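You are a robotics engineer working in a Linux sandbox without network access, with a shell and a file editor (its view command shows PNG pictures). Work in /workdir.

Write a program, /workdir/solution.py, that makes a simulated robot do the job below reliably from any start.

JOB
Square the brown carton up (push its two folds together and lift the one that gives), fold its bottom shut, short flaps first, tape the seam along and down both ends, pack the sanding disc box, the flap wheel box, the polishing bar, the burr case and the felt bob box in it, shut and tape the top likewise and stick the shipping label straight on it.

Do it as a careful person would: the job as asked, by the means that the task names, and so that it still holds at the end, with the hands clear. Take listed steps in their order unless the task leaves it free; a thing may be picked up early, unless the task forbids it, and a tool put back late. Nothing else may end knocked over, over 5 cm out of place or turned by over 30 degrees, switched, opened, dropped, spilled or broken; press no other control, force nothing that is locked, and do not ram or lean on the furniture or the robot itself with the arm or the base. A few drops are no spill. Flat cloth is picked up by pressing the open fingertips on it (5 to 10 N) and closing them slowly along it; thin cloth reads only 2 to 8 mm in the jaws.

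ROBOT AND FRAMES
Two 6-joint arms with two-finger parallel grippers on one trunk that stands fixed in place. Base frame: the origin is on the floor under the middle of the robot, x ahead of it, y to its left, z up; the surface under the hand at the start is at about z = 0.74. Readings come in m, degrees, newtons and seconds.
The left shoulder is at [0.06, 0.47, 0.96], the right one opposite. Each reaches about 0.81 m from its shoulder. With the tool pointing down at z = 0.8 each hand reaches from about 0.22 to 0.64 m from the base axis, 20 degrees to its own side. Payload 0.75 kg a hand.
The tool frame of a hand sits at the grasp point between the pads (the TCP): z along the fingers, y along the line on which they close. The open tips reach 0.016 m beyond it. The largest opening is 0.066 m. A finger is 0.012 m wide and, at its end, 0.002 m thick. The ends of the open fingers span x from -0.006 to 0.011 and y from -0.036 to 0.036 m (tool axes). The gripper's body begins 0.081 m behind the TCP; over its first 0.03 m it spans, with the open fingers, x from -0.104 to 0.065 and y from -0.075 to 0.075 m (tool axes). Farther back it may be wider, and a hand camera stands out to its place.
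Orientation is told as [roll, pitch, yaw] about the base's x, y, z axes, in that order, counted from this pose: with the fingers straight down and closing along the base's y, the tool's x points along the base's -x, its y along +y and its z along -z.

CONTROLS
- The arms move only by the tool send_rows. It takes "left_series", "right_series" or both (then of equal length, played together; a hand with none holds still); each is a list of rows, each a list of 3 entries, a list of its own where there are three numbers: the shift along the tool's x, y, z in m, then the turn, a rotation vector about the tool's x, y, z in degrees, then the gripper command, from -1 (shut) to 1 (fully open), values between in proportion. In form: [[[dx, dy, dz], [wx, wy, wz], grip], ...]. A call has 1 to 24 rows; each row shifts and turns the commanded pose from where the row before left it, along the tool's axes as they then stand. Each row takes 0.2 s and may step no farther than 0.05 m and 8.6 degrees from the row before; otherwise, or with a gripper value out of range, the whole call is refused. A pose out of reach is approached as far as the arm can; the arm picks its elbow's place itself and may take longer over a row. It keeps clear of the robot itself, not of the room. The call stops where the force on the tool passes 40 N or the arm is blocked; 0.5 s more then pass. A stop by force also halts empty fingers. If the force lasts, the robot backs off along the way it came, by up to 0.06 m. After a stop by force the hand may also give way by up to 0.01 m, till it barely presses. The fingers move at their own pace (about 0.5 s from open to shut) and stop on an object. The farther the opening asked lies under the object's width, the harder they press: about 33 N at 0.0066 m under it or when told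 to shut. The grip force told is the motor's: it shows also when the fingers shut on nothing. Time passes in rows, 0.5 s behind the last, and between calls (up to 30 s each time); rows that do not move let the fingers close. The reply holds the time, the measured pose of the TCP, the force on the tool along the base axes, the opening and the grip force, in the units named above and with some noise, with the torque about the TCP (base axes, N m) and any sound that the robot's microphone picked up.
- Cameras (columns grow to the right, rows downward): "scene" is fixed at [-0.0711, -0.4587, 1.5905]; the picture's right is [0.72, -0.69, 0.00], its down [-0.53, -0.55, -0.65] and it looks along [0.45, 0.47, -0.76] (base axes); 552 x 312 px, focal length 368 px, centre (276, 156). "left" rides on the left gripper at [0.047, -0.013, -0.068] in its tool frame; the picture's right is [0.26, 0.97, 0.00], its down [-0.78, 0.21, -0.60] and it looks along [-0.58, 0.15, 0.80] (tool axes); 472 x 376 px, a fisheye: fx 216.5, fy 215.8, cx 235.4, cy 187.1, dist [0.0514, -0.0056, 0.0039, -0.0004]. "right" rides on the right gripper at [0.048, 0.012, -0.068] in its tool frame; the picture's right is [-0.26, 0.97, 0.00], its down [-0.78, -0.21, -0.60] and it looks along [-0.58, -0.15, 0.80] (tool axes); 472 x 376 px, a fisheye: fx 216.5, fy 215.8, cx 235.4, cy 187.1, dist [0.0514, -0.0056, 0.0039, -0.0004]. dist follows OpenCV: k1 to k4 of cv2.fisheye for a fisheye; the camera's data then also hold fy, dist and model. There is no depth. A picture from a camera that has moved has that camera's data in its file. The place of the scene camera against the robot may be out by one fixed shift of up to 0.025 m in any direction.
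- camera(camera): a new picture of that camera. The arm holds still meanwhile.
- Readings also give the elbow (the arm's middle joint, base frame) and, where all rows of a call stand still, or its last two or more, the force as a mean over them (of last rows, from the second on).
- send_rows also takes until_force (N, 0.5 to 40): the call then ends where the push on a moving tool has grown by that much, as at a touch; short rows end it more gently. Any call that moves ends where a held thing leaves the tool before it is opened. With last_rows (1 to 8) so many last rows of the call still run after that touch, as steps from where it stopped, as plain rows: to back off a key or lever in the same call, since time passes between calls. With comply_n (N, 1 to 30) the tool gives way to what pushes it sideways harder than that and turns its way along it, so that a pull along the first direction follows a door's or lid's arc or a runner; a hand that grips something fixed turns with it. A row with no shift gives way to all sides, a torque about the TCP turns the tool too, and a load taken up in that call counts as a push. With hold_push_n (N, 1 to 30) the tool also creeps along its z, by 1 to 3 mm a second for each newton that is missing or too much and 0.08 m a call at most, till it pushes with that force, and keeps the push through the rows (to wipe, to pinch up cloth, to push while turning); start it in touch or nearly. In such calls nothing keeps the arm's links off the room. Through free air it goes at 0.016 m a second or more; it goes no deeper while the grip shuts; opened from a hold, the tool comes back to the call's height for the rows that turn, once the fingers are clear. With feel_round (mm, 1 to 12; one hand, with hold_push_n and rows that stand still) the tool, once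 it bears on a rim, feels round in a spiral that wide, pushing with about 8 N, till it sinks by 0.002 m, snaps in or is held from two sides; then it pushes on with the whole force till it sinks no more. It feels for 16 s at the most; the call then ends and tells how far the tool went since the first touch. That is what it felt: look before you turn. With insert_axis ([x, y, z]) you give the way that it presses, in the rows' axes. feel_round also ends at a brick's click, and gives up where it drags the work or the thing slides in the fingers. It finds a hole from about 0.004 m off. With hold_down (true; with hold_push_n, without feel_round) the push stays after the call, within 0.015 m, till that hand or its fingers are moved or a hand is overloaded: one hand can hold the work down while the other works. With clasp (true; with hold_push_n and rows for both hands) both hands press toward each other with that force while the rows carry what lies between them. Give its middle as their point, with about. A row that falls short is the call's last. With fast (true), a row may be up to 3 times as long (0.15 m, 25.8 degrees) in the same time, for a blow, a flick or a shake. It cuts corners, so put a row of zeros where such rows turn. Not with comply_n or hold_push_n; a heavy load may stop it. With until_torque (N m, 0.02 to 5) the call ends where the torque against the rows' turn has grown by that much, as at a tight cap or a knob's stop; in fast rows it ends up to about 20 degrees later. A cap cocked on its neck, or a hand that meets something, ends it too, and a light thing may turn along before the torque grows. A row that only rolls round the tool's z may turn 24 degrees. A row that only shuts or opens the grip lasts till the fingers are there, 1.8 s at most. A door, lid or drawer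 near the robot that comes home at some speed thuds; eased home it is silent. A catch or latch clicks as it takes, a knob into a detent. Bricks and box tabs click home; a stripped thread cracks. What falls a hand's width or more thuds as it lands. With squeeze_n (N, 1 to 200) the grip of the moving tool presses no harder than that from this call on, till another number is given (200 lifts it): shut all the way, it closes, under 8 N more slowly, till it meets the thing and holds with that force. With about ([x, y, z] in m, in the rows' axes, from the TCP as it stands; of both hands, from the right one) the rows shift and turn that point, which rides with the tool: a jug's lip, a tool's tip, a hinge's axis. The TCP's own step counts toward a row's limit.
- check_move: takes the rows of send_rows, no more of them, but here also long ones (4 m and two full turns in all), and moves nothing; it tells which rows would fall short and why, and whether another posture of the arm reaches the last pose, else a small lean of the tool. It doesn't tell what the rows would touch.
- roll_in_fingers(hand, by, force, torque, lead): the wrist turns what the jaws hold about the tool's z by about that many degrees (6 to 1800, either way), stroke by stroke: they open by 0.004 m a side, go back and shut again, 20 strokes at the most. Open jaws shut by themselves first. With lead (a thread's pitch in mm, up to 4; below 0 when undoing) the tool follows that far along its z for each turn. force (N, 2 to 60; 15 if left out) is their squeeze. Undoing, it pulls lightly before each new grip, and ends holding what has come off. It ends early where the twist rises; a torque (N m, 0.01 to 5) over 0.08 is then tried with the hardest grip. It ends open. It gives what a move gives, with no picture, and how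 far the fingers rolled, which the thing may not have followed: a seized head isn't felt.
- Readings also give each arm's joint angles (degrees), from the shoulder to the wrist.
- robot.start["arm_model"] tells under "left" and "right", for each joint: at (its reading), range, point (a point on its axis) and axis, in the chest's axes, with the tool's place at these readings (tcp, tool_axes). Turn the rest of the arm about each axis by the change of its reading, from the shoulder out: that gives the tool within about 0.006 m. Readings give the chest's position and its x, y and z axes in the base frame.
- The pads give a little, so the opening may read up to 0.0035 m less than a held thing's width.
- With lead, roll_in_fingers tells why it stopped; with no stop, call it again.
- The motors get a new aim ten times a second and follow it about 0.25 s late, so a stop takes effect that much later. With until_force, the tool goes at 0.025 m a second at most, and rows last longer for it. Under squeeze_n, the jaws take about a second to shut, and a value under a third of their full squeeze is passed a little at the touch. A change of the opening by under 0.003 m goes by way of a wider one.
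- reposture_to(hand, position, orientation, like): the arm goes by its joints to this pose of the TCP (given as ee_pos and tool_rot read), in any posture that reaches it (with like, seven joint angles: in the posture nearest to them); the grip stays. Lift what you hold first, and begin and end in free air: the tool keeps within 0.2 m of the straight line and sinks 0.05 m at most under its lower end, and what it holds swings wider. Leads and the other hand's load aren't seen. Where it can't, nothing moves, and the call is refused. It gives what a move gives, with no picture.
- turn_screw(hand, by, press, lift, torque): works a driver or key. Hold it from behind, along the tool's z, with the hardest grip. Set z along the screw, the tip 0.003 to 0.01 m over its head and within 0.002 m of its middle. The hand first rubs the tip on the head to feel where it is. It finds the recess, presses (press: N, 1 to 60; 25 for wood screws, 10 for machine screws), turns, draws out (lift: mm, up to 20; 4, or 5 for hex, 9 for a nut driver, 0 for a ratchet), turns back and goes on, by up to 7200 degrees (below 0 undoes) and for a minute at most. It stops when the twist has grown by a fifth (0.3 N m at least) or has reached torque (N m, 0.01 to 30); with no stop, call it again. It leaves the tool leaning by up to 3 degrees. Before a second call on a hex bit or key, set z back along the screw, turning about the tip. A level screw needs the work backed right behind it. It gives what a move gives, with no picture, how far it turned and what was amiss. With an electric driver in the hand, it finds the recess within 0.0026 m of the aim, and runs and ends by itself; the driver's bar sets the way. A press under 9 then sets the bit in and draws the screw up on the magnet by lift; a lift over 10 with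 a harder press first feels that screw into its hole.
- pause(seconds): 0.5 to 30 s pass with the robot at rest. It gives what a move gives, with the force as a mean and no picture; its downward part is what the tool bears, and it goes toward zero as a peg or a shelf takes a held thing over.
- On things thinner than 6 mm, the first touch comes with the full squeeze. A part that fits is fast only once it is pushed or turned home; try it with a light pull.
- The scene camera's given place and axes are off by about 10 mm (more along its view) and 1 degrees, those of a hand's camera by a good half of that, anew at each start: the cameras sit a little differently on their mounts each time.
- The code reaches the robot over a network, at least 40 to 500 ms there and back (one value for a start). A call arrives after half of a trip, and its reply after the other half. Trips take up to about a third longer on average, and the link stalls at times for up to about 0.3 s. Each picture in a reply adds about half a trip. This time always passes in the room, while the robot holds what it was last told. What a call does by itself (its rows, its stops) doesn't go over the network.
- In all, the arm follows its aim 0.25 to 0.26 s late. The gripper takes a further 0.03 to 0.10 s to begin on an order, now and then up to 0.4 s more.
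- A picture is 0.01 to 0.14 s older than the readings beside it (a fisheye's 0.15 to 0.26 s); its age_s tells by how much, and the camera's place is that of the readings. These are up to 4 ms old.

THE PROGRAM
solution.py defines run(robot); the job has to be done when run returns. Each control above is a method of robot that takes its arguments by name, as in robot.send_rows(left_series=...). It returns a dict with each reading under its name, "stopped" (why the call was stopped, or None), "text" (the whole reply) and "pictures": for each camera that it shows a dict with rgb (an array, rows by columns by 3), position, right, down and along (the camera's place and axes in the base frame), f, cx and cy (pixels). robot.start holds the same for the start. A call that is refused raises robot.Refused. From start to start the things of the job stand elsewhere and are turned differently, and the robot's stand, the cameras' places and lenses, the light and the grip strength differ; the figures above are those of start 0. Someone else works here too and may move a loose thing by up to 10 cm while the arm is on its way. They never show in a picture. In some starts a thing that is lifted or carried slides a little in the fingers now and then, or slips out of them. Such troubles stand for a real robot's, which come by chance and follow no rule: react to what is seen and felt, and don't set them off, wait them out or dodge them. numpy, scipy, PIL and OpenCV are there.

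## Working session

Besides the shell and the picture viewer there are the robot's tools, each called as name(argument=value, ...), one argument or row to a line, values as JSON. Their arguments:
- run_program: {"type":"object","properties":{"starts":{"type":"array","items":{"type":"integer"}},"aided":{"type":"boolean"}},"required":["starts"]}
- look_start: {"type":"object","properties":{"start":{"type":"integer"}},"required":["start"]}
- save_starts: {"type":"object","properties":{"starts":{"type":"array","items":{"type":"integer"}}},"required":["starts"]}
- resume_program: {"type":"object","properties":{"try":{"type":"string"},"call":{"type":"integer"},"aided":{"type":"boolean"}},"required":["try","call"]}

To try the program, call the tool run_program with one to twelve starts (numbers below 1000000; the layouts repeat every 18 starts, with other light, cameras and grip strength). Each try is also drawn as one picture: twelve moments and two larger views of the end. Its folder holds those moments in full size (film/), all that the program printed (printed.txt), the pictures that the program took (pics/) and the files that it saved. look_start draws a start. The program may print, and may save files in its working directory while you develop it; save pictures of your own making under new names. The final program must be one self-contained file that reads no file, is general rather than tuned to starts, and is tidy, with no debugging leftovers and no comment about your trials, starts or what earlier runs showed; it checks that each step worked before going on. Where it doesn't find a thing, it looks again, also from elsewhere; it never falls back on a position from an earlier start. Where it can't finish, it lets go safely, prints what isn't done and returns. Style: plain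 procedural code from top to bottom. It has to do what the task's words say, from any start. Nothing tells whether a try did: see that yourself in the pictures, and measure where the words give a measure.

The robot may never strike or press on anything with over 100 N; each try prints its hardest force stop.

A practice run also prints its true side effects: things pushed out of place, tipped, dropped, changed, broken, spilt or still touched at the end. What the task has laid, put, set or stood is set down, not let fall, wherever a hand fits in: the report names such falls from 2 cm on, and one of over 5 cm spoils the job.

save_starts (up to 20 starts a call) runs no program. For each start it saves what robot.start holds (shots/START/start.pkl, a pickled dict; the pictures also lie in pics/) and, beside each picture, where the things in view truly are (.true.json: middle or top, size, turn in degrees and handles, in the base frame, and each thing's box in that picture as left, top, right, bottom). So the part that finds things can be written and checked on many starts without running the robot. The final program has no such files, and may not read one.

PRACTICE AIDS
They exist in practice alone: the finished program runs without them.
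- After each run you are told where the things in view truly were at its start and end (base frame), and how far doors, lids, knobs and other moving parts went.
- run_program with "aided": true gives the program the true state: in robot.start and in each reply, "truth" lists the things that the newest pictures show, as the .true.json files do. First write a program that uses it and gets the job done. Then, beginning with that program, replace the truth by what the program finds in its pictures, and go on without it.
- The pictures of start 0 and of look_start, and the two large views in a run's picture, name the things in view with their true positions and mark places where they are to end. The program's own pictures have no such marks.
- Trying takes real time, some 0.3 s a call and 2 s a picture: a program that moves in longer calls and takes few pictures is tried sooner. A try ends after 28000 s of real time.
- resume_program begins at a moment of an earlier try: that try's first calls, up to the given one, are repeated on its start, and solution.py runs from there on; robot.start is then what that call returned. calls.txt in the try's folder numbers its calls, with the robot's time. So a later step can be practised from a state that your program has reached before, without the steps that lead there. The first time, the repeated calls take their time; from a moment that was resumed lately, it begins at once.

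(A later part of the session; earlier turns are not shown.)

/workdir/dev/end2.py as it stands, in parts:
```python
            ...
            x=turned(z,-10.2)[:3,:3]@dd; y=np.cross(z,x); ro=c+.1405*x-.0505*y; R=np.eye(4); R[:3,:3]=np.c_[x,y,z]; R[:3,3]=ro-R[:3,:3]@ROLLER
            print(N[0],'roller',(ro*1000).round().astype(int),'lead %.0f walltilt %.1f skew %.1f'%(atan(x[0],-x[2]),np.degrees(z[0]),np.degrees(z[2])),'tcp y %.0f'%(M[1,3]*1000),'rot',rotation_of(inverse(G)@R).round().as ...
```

```bash
cd /workdir && python dev/end2.py 55_11 55_2 55_3 55_14 55_16 55_30 55_33 55_13 | sed 's/roller//; s/walltilt/wt/; s/tcp y [-0-9]* //; s/  */ /g; s/\[ /[/g' | cut -c1-100
```

```text
== 55_11
169 [-134 -7 55] lead 50 wt 0.9 skew 0.0 rot [0 -3 0] w 21.6 g 33 
170 [-127 -13 23] lead 60 wt -1.7 skew 0.0 rot [2 -5 -4] w 22.4 g 33 rip
171 [-137 -13 -17] lead 56 wt -1.8 skew 0.0 rot [2 -5 -5] w 22.6 g 33 
172 [-127 -11 19] lead 59 wt -1.5 skew 0.0 rot [2 -4 -6] w 22.8 g 33 
173 [-143 -12 -22] lead 54 wt -1.6 skew 0.0 rot [2 -5 -7] w 23.2 g 33 
174 [-127 -14 14] lead 57 wt -3.7 skew -1.0 rot [4 -5 -8] w 23.6 g 33 
175 [-146 -13 -26] lead 53 wt -3.9 skew -2.0 rot [5 -6 -8] w 23.6 g 33 
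176 [-127 -13 14] lead 57 wt -4.5 skew -2.0 rot [6 -6 -8] w 23.6 g 33 
177 [-147 -16 -26] lead 53 wt -5.8 skew -3.0 rot [7 -7 -8] w 23.6 g 33 
423 [-130 -7 55] lead 50 wt 1.8 skew -1.0 rot [0 -2 0] w 21.6 g 33 
424 [-126 -12 22] lead 59 wt 0.2 skew 0.0 rot [1 -3 -4] w 22.4 g 33 rip
425 [-137 -11 -19] lead 55 wt 0.9 skew 0.0 rot [1 -3 -6] w 23.0 g 33 rip, snap, rip
== 55_2
399 [-129 4 55] lead 49 wt 2.3 skew -2.0 rot [0 0 0] w 21.8 g 24 
400 [-126 0 13] lead 56 wt -0.7 skew -3.0 rot [3 -2 -7] w 23.8 g 24 rip
401 [-138 -2 -22] lead 53 wt -2.1 skew -4.0 rot [5 -2 -8] w 24.2 g 24 rip
847 [-130 0 51] lead 49 wt 2.0 skew -1.0 rot [0 -1 -1] w 21.8 g 24 
848 [-127 -1 11] lead 56 wt 1.5 skew -1.0 rot [1 -1 -7] w 23.4 g 24 rip
849 [-137 -10 -32] lead 52 wt -4.2 skew -4.0 rot [7 -4 -8] w 24.2 g 24 rip, snap, rip
== 55_3
204 [-130 -13 52] lead 49 wt -0.9 skew 0.0 rot [1 -4 -1] w 21.5 g 33 
205 [-126 -11 10] lead 56 wt -1.8 skew -2.0 rot [3 -4 -7] w 23.0 g 33 rip
206 [-136 -12 -24] lead 54 wt -4.0 skew -3.0 rot [5 -6 -7] w 22.6 g 33 
207 [-127 -14 10] lead 56 wt -4.0 skew -3.0 rot [5 -5 -8] w 23.4 g 33 
208 [-137 -17 -24] lead 54 wt -6.9 skew -4.0 rot [7 -7 -7] w 22.6 g 33 
209 [-128 -23 7] lead 55 wt -8.3 skew -3.0 rot [7 -9 -9] w 23.8 g 33 
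210 [-141 -28 -24] lead 53 wt -10.1 skew -3.0 rot [8 -11 -7] w 23.0 g 33 
211 [-129 -34 4] lead 53 wt -13.8 skew -3.0 rot [10 -13 -10] w 24.6 g 32 
212 [-143 -37 -23] lead 53 wt -11.5 skew -1.0 rot [8 -13 -7] w 22.6 g 33 
429 [-134 -6 56] lead 50 wt 1.2 skew -1.0 rot [0 -2 0] w 21.5 g 32 
430 [-126 -12 19] lead 58 wt -0.9 skew 0.0 rot [1 -4 -6] w 22.6 g 32 rip
431 [-126 -14 17] lead 57 wt -2.7 skew -1.0 rot [3 -5 -7] w 22.6 g 33 
432 [-144 -20 -24] lead 53 wt -6.2 skew -2.0 rot [6 -8 -7] w 23.0 g 32 
433 [-128 -23 13] lead 56 wt -7.3 skew -2.0 rot [6 -8 -8] w 23.4 g 34 
434 [-144 -25 -22] lead 54 wt -8.7 skew -3.0 rot [8 -9 -7] w 23.0 g 33 
435 [-128 -29 12] lead 55 wt -10.0 skew -2.0 rot [7 -10 -9] w 23.8 g 33 
436 [-146 -34 -23] lead 53 wt -10.4 skew -1.0 rot [7 -11 -7] w 23.0 g 33 
== 55_14
186 [-131 -5 57] lead 51 wt 2.0 skew -1.0 rot [0 -2 1] w 21.6 g 31 
187 [-126 -9 24] lead 60 wt -0.8 skew -1.0 rot [2 -4 -4] w 22.3 g 31 rip
188 [-137 -7 -13] lead 56 wt 0.1 skew -1.0 rot [1 -3 -5] w 22.8 g 31 rip
415 [-129 -2 58] lead 50 wt 2.8 skew -1.0 rot [-1 -1 1] w 21.6 g 31 
416 [-126 -10 21] lead 59 wt -1.1 skew -1.0 rot [2 -4 -4] w 22.6 g 31 rip
417 [-139 -11 -19] lead 54 wt -1.3 skew -1.0 rot [2 -4 -7] w 23.0 g 31 
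418 [-127 -12 15] lead 56 wt -1.9 skew -1.0 rot [3 -4 -8] w 23.3 g 31 
419 [-141 -16 -24] lead 53 wt -3.7 skew -2.0 rot [5 -5 -8] w 23.5 g 31 
420 [-127 -15 12] lead 56 wt -4.2 skew -2.0 rot [5 -5 -9] w 23.8 g 31 
421 [-143 -18 -26] lead 52 wt -5.2 skew -3.0 rot [6 -6 -8] w 23.8 g 31 
422 [-126 -19 13] lead 56 wt -6.5 skew -3.0 rot [7 -7 -8] w 24.0 g 31 
423 [-144 -19 -26] lead 52 wt -8.1 skew -4.0 rot [9 -8 -8] w 24.0 g 31 
== 55_16
253 [-126 -9 56] lead 51 wt 2.0 skew 0.0 rot [-1 -2 1] w 21.6 g 33 
254 [-126 -13 23] lead 59 wt -1.6 skew -1.0 rot [2 -4 -4] w 22.6 g 33 rip
255 [-134 -11 -18] lead 55 wt -1.7 skew -1.0 rot [3 -4 -6] w 22.9 g 33 
256 [-127 -12 15] lead 57 wt -1.9 skew -1.0 rot [3 -4 -7] w 23.4 g 33 
257 [-139 -12 -21] lead 54 wt -2.1 skew -1.0 rot [3 -5 -7] w 23.4 g 33 
258 [-126 -13 14] lead 56 wt -3.8 skew -2.0 rot [5 -5 -8] w 23.9 g 32 
259 [-142 -15 -27] lead 52 wt -5.4 skew -3.0 rot [6 -6 -8] w 23.9 g 33 
260 [-128 -15 10] lead 55 wt -5.6 skew -3.0 rot [6 -6 -9] w 23.9 g 33 
261 [-141 -16 -27] lead 52 wt -7.5 skew -4.0 rot [8 -7 -9] w 23.9 g 33 
492 [-129 -5 56] lead 51 wt 2.6 skew 0.0 rot [-1 -2 1] w 21.6 g 33 
493 [-126 -9 24] lead 60 wt 0.4 skew 0.0 rot [1 -3 -3] w 22.4 g 33 rip
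494 [-134 -15 -21] lead 56 wt -0.4 skew 1.0 rot [1 -4 -5] w 22.6 g 33 rip
== 55_30
192 [-135 -10 56] lead 50 wt 2.3 skew 0.0 rot [-1 -3 1] w 21.7 g 32 
193 [-127 -14 26] lead 61 wt -0.7 skew 0.0 rot [1 -4 -3] w 22.3 g 33 rip
194 [-140 -16 -15] lead 57 wt -1.0 skew 0.0 rot [1 -5 -4] w 22.5 g 32 
195 [-126 -17 23] lead 61 wt -1.6 skew 0.0 rot [2 -5 -3] w 22.5 g 33 
196 [-142 -14 -19] lead 55 wt -1.5 skew -1.0 rot [2 -5 -6] w 22.9 g 33 
197 [-126 -17 17] lead 58 wt -3.2 skew -1.0 rot [4 -6 -7] w 23.4 g 33 
198 [-147 -17 -23] lead 54 wt -3.2 skew -2.0 rot [4 -6 -7] w 23.6 g 33 
199 [-127 -19 15] lead 57 wt -4.5 skew -2.0 rot [5 -6 -8] w 23.7 g 33 
200 [-150 -18 -25] lead 53 wt -5.0 skew -3.0 rot [6 -7 -8] w 23.7 g 33 
435 [-132 -7 55] lead 51 wt 2.1 skew 0.0 rot [-2 -2 1] w 21.7 g 33 
436 [-125 -11 28] lead 61 wt -0.9 skew -1.0 rot [1 -4 -2] w 22.3 g 33 rip
437 [-138 -20 -18] lead 56 wt -5.7 skew -1.0 rot [4 -8 -4] w 22.9 g 33 
438 [-126 -25 15] lead 58 wt -7.7 skew -1.0 rot [5 -9 -6] w 23.4 g 33 
439 [-143 -34 -23] lead 55 wt -10.8 skew -1.0 rot [7 -12 -6] w 23.8 g 33 
440 [-128 -35 13] lead 56 wt -11.7 skew -1.0 rot [7 -12 -8] w 24.0 g 33 
441 [-154 -41 -29] lead 51 wt -15.0 skew -1.0 rot [10 -15 -9] w 24.4 g 33 
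442 [-128 -43 11] lead 55 wt -16.3 skew -1.0 rot [10 -16 -9] w 24.8 g 34 
443 [-155 -47 -30] lead 50 wt -16.4 skew 0.0 rot [10 -17 -9] w 24.4 g 33 snap
== 55_33
186 [-131 22 54] lead 50 wt 7.5 skew -5.0 rot [0 7 -1] w 21.7 g 32 
220 [-130 1 56] lead 49 wt 3.4 skew -2.0 rot [0 -2 0] w 21.7 g 33 
221 [-127 -8 17] lead 57 wt -0.8 skew -2.0 rot [3 -5 -7] w 22.9 g 33 rip
222 [-137 -8 -19] lead 54 wt -1.0 skew -2.0 rot [3 -5 -6] w 22.9 g 33 rip
484 [-127 7 58] lead 50 wt 5.3 skew -3.0 rot [-1 1 0] w 21.7 g 34 
485 [-127 -2 13] lead 56 wt 1.0 skew -3.0 rot [3 -2 -7] w 23.2 g 34 rip
486 [-137 -5 -26] lead 53 wt 0.2 skew -3.0 rot [4 -3 -8] w 23.6 g 33 rip, snap, rip
== 55_13
176 [-133 -13 55] lead 50 wt 0.3 skew 1.0 rot [-1 -4 0] w 21.7 g 23 
216 [-135 -16 55] lead 49 wt 1.5 skew 2.0 rot [-2 -6 0] w 21.7 g 22 
217 [-125 -21 21] lead 58 wt -2.7 skew 1.0 rot [1 -8 -6] w 22.6 g 24 
218 [-126 -24 15] lead 56 wt -5.7 skew -1.0 rot [5 -9 -8] w 23.1 g 23 
219 [-150 -31 -25] lead 51 wt -10.2 skew -2.0 rot [8 -13 -8] w 23.6 g 22 
220 [-127 -32 10] lead 55 wt -10.8 skew -2.0 rot [8 -13 -9] w 24.0 g 23 
221 [-158 -39 -30] lead 49 wt -15.1 skew -3.0 rot [12 -16 -10] w 24.5 g 23 
222 [-129 -45 7] lead 53 wt -17.7 skew -3.0 rot [13 -18 -10] w 25.0 g 24 
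223 [-157 -38 -31] lead 49 wt -13.6 skew -2.0 rot [10 -16 -10] w 24.8 g 23 
263 [-132 -8 58] lead 49 wt 2.0 skew 0.0 rot [-2 -4 0] w 21.7 g 22 
264 [-126 -15 19] lead 57 wt -2.6 skew -1.0 rot [2 -6 -7] w 22.6 g 23 snap, rip
265 [-125 -16 19] lead 57 wt -3.9 skew -2.0 rot [3 -7 -7] w 22.7 g 23 
266 [-148 -28 -24] lead 51 wt -12.5 skew -5.0 rot [11 -13 -8] w 23.5 g 23 
267 [-128 -32 12] lead 55 wt -14.1 skew -5.0 rot [11 -14 -8] w 23.6 g 23 
268 [-154 -32 -27] lead 50 wt -15.3 skew -5.0 rot [13 -15 -9] w 24.4 g 23 
269 [-128 -36 9] lead 54 wt -16.0 skew -5.0 rot [13 -15 -10] w 25.0 g 23 
270 [-158 -35 -30] lead 48 wt -15.9 skew -4.0 rot [13 -16 -10] w 25.2 g 23 
```

```bash
cd /workdir && cat dev/unwrap.py; python dev/rv.py dev/unwrap.py "tapes(55,[13,9,5,11,3])"; for s in 13 9 5; do grep -e heard -e " hold " -e TAPED runs/055_start$s/out.txt | awk '{if($3=="hold")printf "\n%s hold",$1; else {printf " %s:",$1; for(i=4;i<=NF;i++)printf "%s",substr($i,1,1)}}'; done
```

```text
def unwrap(views,sc=1.0):
    """the carton's ends and top, unrolled, each spot from the view that faces it best"""
    T=level_frame(S.box); s=np.arange(-.21,.21,.001/sc); y=np.arange(.08,-.08,-.001/sc); E=HALF_LENGTH+BOARD
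    Y,Sx=np.meshgrid(y,s,indexing='ij'); P=np.stack([np.clip(Sx,-E,E)+Y*sin(S.box[3]),Y,LID-np.maximum(0,abs(Sx)-E)],-1)
    Nn=np.where((abs(Sx)>E)[...,None],np.sign(Sx)[...,None]*EX,UP); best=np.zeros(Y.shape)+.1; im=np.zeros(Y.shape+(3,))
    for v in views:
        px=project(v,apply(T,P)); f=(unit(apply(inverse(T),v.pose[:3,3])-P)*Nn).sum(-1)*(sample(v.kind,px)!=HIDDEN); m=f>best
        im[m]=np.stack([sample(v.rgb[...,c],px,1) for c in range(3)],-1)[m]; best=np.maximum(best,f)
    im[abs(Sx)>E]*=1.5
    return np.ascontiguousarray(im.clip(0,255).astype(np.uint8)[...,::-1])
def tapes(run,starts,cols=3,sc=1.0):
    ims=[]
    for s in starts:
        for l in open(rundir('%d_%d'%(run,s))+'/out.txt'):
            if 'TAPED' in l:
                c=int(l.split()[0]); n=load('%d_%d'%(run,s),c)
                if S.box[LONG].min()<70: continue
                im=unwrap([view_at(k) for k in sorted(PIC) if n-2<=k<=c and 'scene' not in PIC[k]],sc); cv2.putText(im,'%d:%d %s'%(s,c,l.split()[-1]),(3,14),0,.5,(0,255,255),1); ims.append(np.pad(im,((2,2),(2,2),(0,0))))
    sheet(ims,cols)

168 hold 171:rr 172:r 173:r 175:s 194:F
208 hold 211:r 212:rrr 213:rr 214:rr 215:s 241:F
255 hold 258:rr 259:rr 260:r 261:rr 262:rr 264:sr 271:s 288:F
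187 hold 190:r 191:rr 192:r 193:rr 194:rrr 196:r 203:s 225:T
439 hold 442:r 445:s 459:F
474 hold 477:r 478:r 479:r 481:sr 483:s 502:F
534 hold 537:rr 538:r 539:r 541:srr 543:r 552:s 570:F
174 hold 177:rr 178:rr 179:rr 180:rr 181:s 206:F
221 hold 224:rr 225:rr 226:r 227:rr 228:s 253:F
268 hold 271:rr 272:rr 273:rr 274:rr 275:r 279:s 301:F
```

View /workdir/view/a.png

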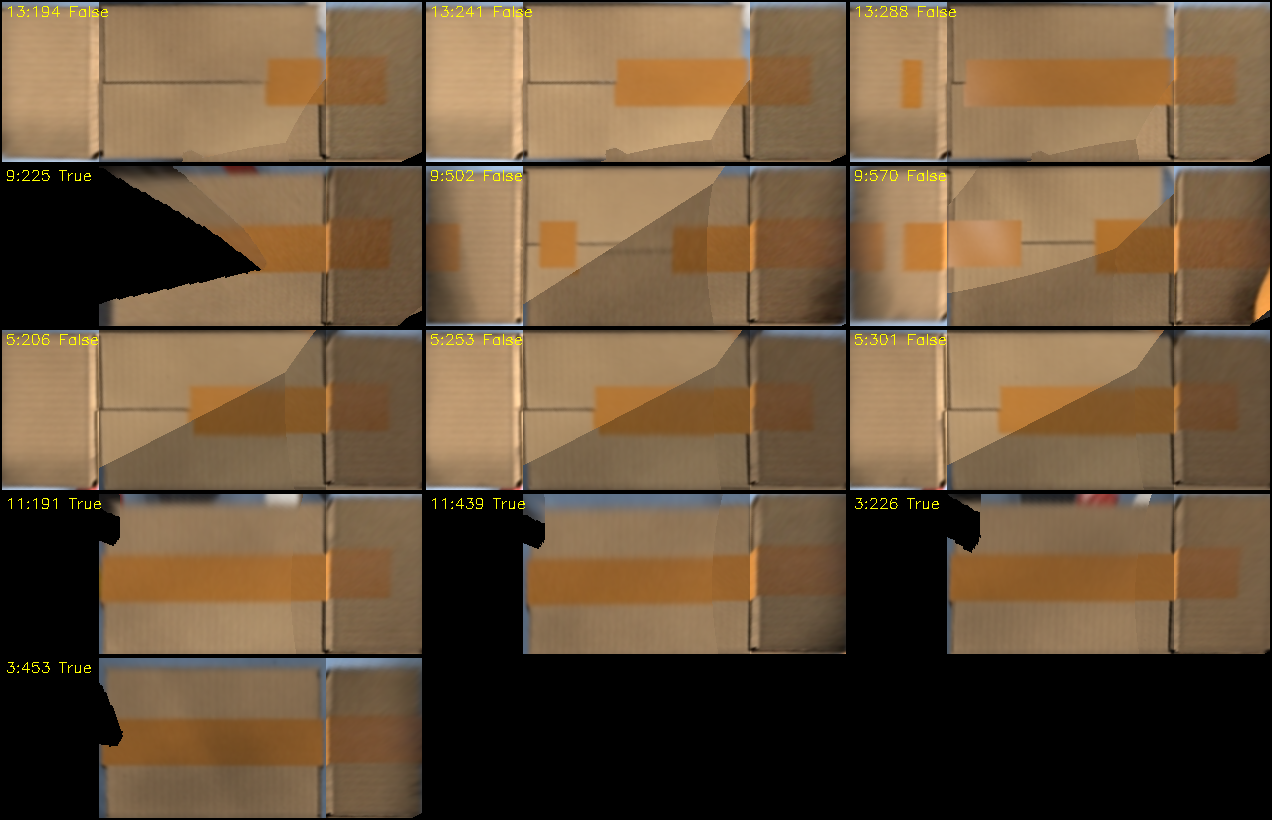

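```bash
cd /workdir && cat src/e_tape.py && wc -l src/*.py
```

```text
# ---------------------------------------------------------------- taping

ROLLER = vec(0.105, -0.061, 0)                  # in the gun's frame, whose origin is the middle of the roll
GRIP_SPOT = vec(-0.087, -0.0275, -0.006)
LEANS = (0, 13, 26, 38)                         # of the hand that takes it
TWISTS = (0, -8, 8, -16, 16)                    # of the jaws against the handle, where the wrist cannot turn square to it
DROOP = 47.5                                    # the gun sags in the fingers until its handle meets the hand


def gun_hold(along=0.0, droop=DROOP, sunk=0.0):
    """The tool's pose in the gun's frame."""
    spot = GRIP_SPOT + [along, 0, sunk] - vec(0.0045, 0.0015, 0.005) * droop / DROOP
    return shifted(spot) @ pointing(0, 90 - droop, 180)


def gun_load(hold):
    rim = [vec(0.053 * cos(a), 0.053 * sin(a), z) for a in range(0, 360, 45) for z in (-0.029, 0.026)]
    points = np.vstack([rim, ROLLER + grid([0.01], [-0.012, 0.012], [-0.03, 0.026]), grid([-0.19], [-0.027], [-0.017, 0.014])])
    return load_of(apply(inverse(hold), points), 4.5, apply(inverse(hold), vec(-0.015, -0.01, 0)), apply(inverse(hold), ROLLER))


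def taping(hold, force=8):
    """The roller runs up the +x end, along the seam and down the other end, while the left hand keeps the flaps down.

    On top the gun stays upright, as it would twist in the fingers if it pressed aslant. Pushed along its length, it
    tends to buckle away from the hand, so it is cocked a little the other way.
    """
    def gun(x, z, lead, along=0.0, down=0.0):
        cocked = np.interp(lead, [-8, 0, 10, 50], [1, S.cocked, S.cocked, S.cocked + 2])
        pose = shifted(x, 0.002 * cocked - 0.003, z) @ turned(EX, 90) @ turned(UP, lead - 90) @ turned(EY, cocked)
        return act(pose @ shifted(-ROLLER) @ hold, 0, vec(along, 0, -down))

    def astride(x, z, down=0):
        return touch(vec(x, 0, LID + z), pointing(-25, 65), OPEN, -down * UP, x=0.0085)

    def aside(x, y, z, down=0):
        return touch(vec(x, y, LID + z), pointing(-90, 35), 0.04, -down * UP, x=0.0085)

    end, top = HALF_LENGTH + BOARD + 0.012, LID + 0.012
    over = [beat(left=astride(-0.07, 0.08), right=gun(end + 0.03, 0.035, -2)),
            beat(0.01, left=astride(-0.07, 0.06), right=gun(end + 0.015, 0.012, -6)),
            beat(0.006, left=astride(-0.07, 0, 8)), beat(0.005, left=astride(-0.07, 0, 12), right=gun(end, 0.01, -6, -2)),
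            beat(rows=4, right=gun(end, 0.012, -8, -7.5)), beat(0.005, right=gun(end, 0.046, -8, -7.5)),
            beat(0.005, right=gun(0.088, top + 0.01, -2)), beat(rows=5, right=gun(0.088, top - 0.002, 5, down=7)),
            beat(0.005, right=gun(0.04, top - 0.002, 9, down=7)),
            beat(0.005, left=astride(-0.07, 0.02)), beat(left=astride(-0.11, 0.03)), beat(left=aside(-0.08, 0.07, 0.04)),
            beat(0.02, left=aside(-0.03, 0.058, 0.02)), beat(0.005, left=aside(-0.03, 0.058, -0.002, 12)),
            beat(0.005, right=gun(-0.102, top - 0.002, 10, down=7)), beat(rows=5, right=gun(-0.114, top + 0.002, 20)),
            beat(0.012, right=gun(-end - 0.006, top - 0.004, 50))]
    down_end = [beat(0.008, right=gun(-end - 0.005, 0.036, 62)), beat(rows=6, right=gun(-end, 0.034, 62, force)),
                beat(0.004, right=gun(-end, 0.002, 62, force)), beat(rows=5, right=gun(-end - 0.005, 0.002, 60))]
    leaving = [beat(0.01, right=gun(-end - 0.025, 0.02, 40)), beat(0.02, right=gun(-end - 0.05, 0.11, 10)),
               beat(0.006, left=aside(-0.03, 0.058, 0.015)), beat(left=aside(-0.03, 0.11, 0.06))]
    return over, down_end, leaving


def gun_lifting(place, lean, twist):
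    """Comes down on the handle. The gun first rises on its roller, and so turns in the fingers until it has sagged all the way."""
    def over(step, angle, z, opening=0.0):
        pose = place @ shifted(0.192 * (1 - cos(angle)), 0, 0.192 * sin(angle) + z) @ gun_hold(0, lean)
        return beat(step, right=act(pose, opening))

    place = place @ shifted(GRIP_SPOT) @ turned(UP, twist) @ shifted(-GRIP_SPOT)
    return [over(0.02, 0, 0.11, OPEN), over(0.015, 0, 0.045, 0.05), over(0.01, 0, 0, 0.05),
            *(over(0.009, angle, 0) for angle in np.linspace(0, DROOP - lean, 5)),
            *(over(0.012, DROOP - lean, z) for z in (0.015, 0.055))]


def gun_hanging(place, turn):
    """Comes down on the very end of the handle, and raises the gun on its roller until it hangs from the fingers."""
    def over(step, x, z, opening=0.0):
        return beat(step, right=act(place @ shifted(x, 0, z) @ gun_hold(-0.068, 240 * x) @ turned(UP, turn), opening))

    return [over(0.02, 0, 0.11, OPEN), over(0.015, 0, 0.045, 0.05), over(0.01, 0, 0, 0.05),
            *(over(0.01, x, z) for x, z in ((0, 0), (0, 0.17), (0.08, 0.24), (0.18, 0.275), (0.16, 0.3), (0.02, 0.31)))]


def gun_plan(place):
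    cost, script = easiest(partial(gun_lifting, place), [LEANS, TWISTS], [0.005, 0.06], blocks_but(GUN.name))
    if cost > 2.5 * UNFIT:
        raise Trouble('there is no room for the hand at the tape gun')
    return SimpleNamespace(reaching=script[:3], lifting=script[3:])


def right_gun():
    """Turns the gun over where it lies the wrong way up."""
    place = S.pose[GUN.name] @ shifted(0, -0.055, 0) @ turned(EX, 180)
    raising, laying = gun_hanging(place, 0), gun_hanging(place, 180)
    carry_out(raising[:3], raising[3:])
    grip('right', GUN, 0.02, 14)
    take_up('right', GUN, load_of(weight=3))
    perform(raising[3:])
    carry_out(laying[:2:-1])
    let_go('right', 0.05)
    note_place(GUN, place)
    perform(laying[1::-1])


def gun_job():
    """The carton has to leave room for the hand that fetches the gun."""
    blocks, lifting = blocks_but('carton', GUN.name), partial(gun_lifting, S.pose[GUN.name])
    ways = [trace(easiest(lifting, [[lean], TWISTS], [0, 0.06], blocks)[1][1:-2]) for lean in LEANS]
    hull = moved(inverse(level_frame(S.box)), [carton_hull(S.box)])
    return lambda station: [strain(traces, blocks + moved(station, hull)) for traces in ways]


def put_gun_back():
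    """Sets the roller down first and lets the gun turn in a light grip until it lies."""
    if not S.load['right'].weight:
        take_gun()
    plan = gun_plan(S.gun_home)
    carry_out(plan.lifting[:-3:-1])
    set_jaws('right', 0, squeeze_n=12)
    perform(plan.lifting[-3::-1])
    let_go('right', 0.05)
    note_place(GUN, S.gun_home)
    perform(plan.reaching[1::-1])


def take_gun():
    if find(GUN, 'right')[2, 2] < 0:
        right_gun()
        find(GUN, 'right')
    plan = hover_over(GUN, 'right', lambda: gun_plan(S.pose[GUN.name]))
    carry_out(plan.reaching, plan.lifting)
    grip('right', GUN, 0.02, 16)
    if S.gun_home is None:
        S.gun_home = S.pose[GUN.name]
    take_up('right', GUN, load_of(weight=2))
    perform(plan.lifting[:4])
    S.load['right'] = gun_load(gun_hold())
    perform(plan.lifting[4:])
    set_jaws('right', 0, squeeze_n=200)


def see_gun_hold():
    """How the gun sits in the hand. The hand's own camera is too close to be exact, so it only corrects the usual hold."""
    def lack(y):
        gun = measured('right') @ inverse(gun_hold(*y))
        return np.square((y - guess) / spread).sum() - sum(support(moved(gun, it.shape), [proof]) for it, proof in proofs)

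    view, guess, spread = take_view('right'), vec(-0.007, DROOP - 0.5, 0.002), vec(0.003, 1.5, 0.002)
    spot = apply(measured('right') @ inverse(gun_hold()), vec(-0.05, -0.01, 0))
    proofs = [(it, evidence(it, view, spot, 0.055, 8000)) for it in (GUN, HANDLE_AND_HUB)]
    x, _ = best_figures(lack, guess, guess - 10 * spread, guess + 10 * spread, 15)
    if (np.abs(x - guess) > [0.016, 7, 0.012]).any():
        raise Trouble('the tape gun does not sit in the hand as it should')
    return gun_hold(*vec(0, DROOP + 0.5, 0) + (x - guess) * [0.7, 0.3, 0.7])


def stroke(*figures):
    return [set_at(level_frame(S.box), part) for part in taping(*figures)]


def ready_gun():
    if S.load['right'].weight:
        put_gun_back()
    take_gun()
    go_to_start(sum(stroke(gun_hold()), []))
    return see_gun_hold()


def tape_far_end(hold):
    """The gun gives in the fingers, so the push is raised until the wrist feels it and the tape is heard to unwind."""
    for force in (8, 10, 12, 14):
        near, pressing, *rolling = stroke(hold, force)[1]
        perform([pressing] if S.push['right'].any() else [near, pressing])
        if force > 12 or (measured('right') @ inverse(hold))[:3, 2] @ S.last['right_ft_torque'] < -0.95:
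            S.rips = 0
            perform(rolling)
            if S.rips:
                return


def lay_tape():
    shift_carton(gun_job(), job(sum(taping(gun_hold()), []), right=gun_load(gun_hold())))
    try:
        hold, S.rips = insist(ready_gun, tries=4), 0
        over, down_end, leaving = stroke(hold)
        work(over, changed(S.box, UPPER, 90), down_end + leaving)
        if S.rips > 5:
            tape_far_end(hold)
        else:
            S.cocked += 1.5
        perform(leaving)
    except Trouble:
        back_off()
    rest('left')
    if GUN.name not in S.blocks:
        insist(put_gun_back)


def is_taped():
    """Whether both long flaps lie flat, with tape all along the seam and down both ends."""
    if S.box[LONG].min() < 78:
        return False
    spots = [(vec(x, 0, LID), UP) for x in np.linspace(-0.09, 0.09, 7)]
    spots += [(vec(side * (HALF_LENGTH + BOARD), 0, z), side * EX) for side in (-1, 1) for z in (0.018, 0.032)]
    views = S.views
    for turn in (60, 75, 35, None):
        spots = [spot for spot in spots if max(tape_contrast(view, *spot) for view in views) < 0.12]
        if not spots or turn is None:
            return not spots
        spot = spots[-1][0]
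        hand = HANDS[int(spot[0] > 0)]
        views = look(apply(level_frame(S.box), spot), [hand], 42, 0.22, turn - 60 * (hand == 'left'))


def tape_seam():
    work_until(is_taped, lay_tape)


def tape_contrast(view, spot, normal):
    """How much more orange the carton is on both sides of the seam at this spot than farther out."""
    T = level_frame(S.box)
    across = vec(sin(S.box[SHEAR]), cos(S.box[SHEAR]), 0)
    pixels = project(view, apply(T, spot + vec(-0.009, 0.009, -0.056, -0.046, 0.046, 0.056)[:, None] * across))
    on_card = np.isin(sample(view.kind, pixels), [CARD, ORANGE])
    if not on_card[:2].all() or on_card.sum() < 4 or unit(apply(inverse(T), view.pose[:3, 3]) - spot) @ normal < 0.15:
        return 0
    warm = tints(np.stack([sample(view.rgb[..., c], pixels[on_card], 1) for c in range(3)], -1))[0]
    return warm[:2].min() - np.median(warm[2:])
  584 src/a_motion.py
  301 src/b_vision.py
  329 src/c_survey.py
  285 src/d_carton.py
  224 src/e_tape.py
  121 src/f_pack.py
  145 src/g_label.py
 1989 total
```

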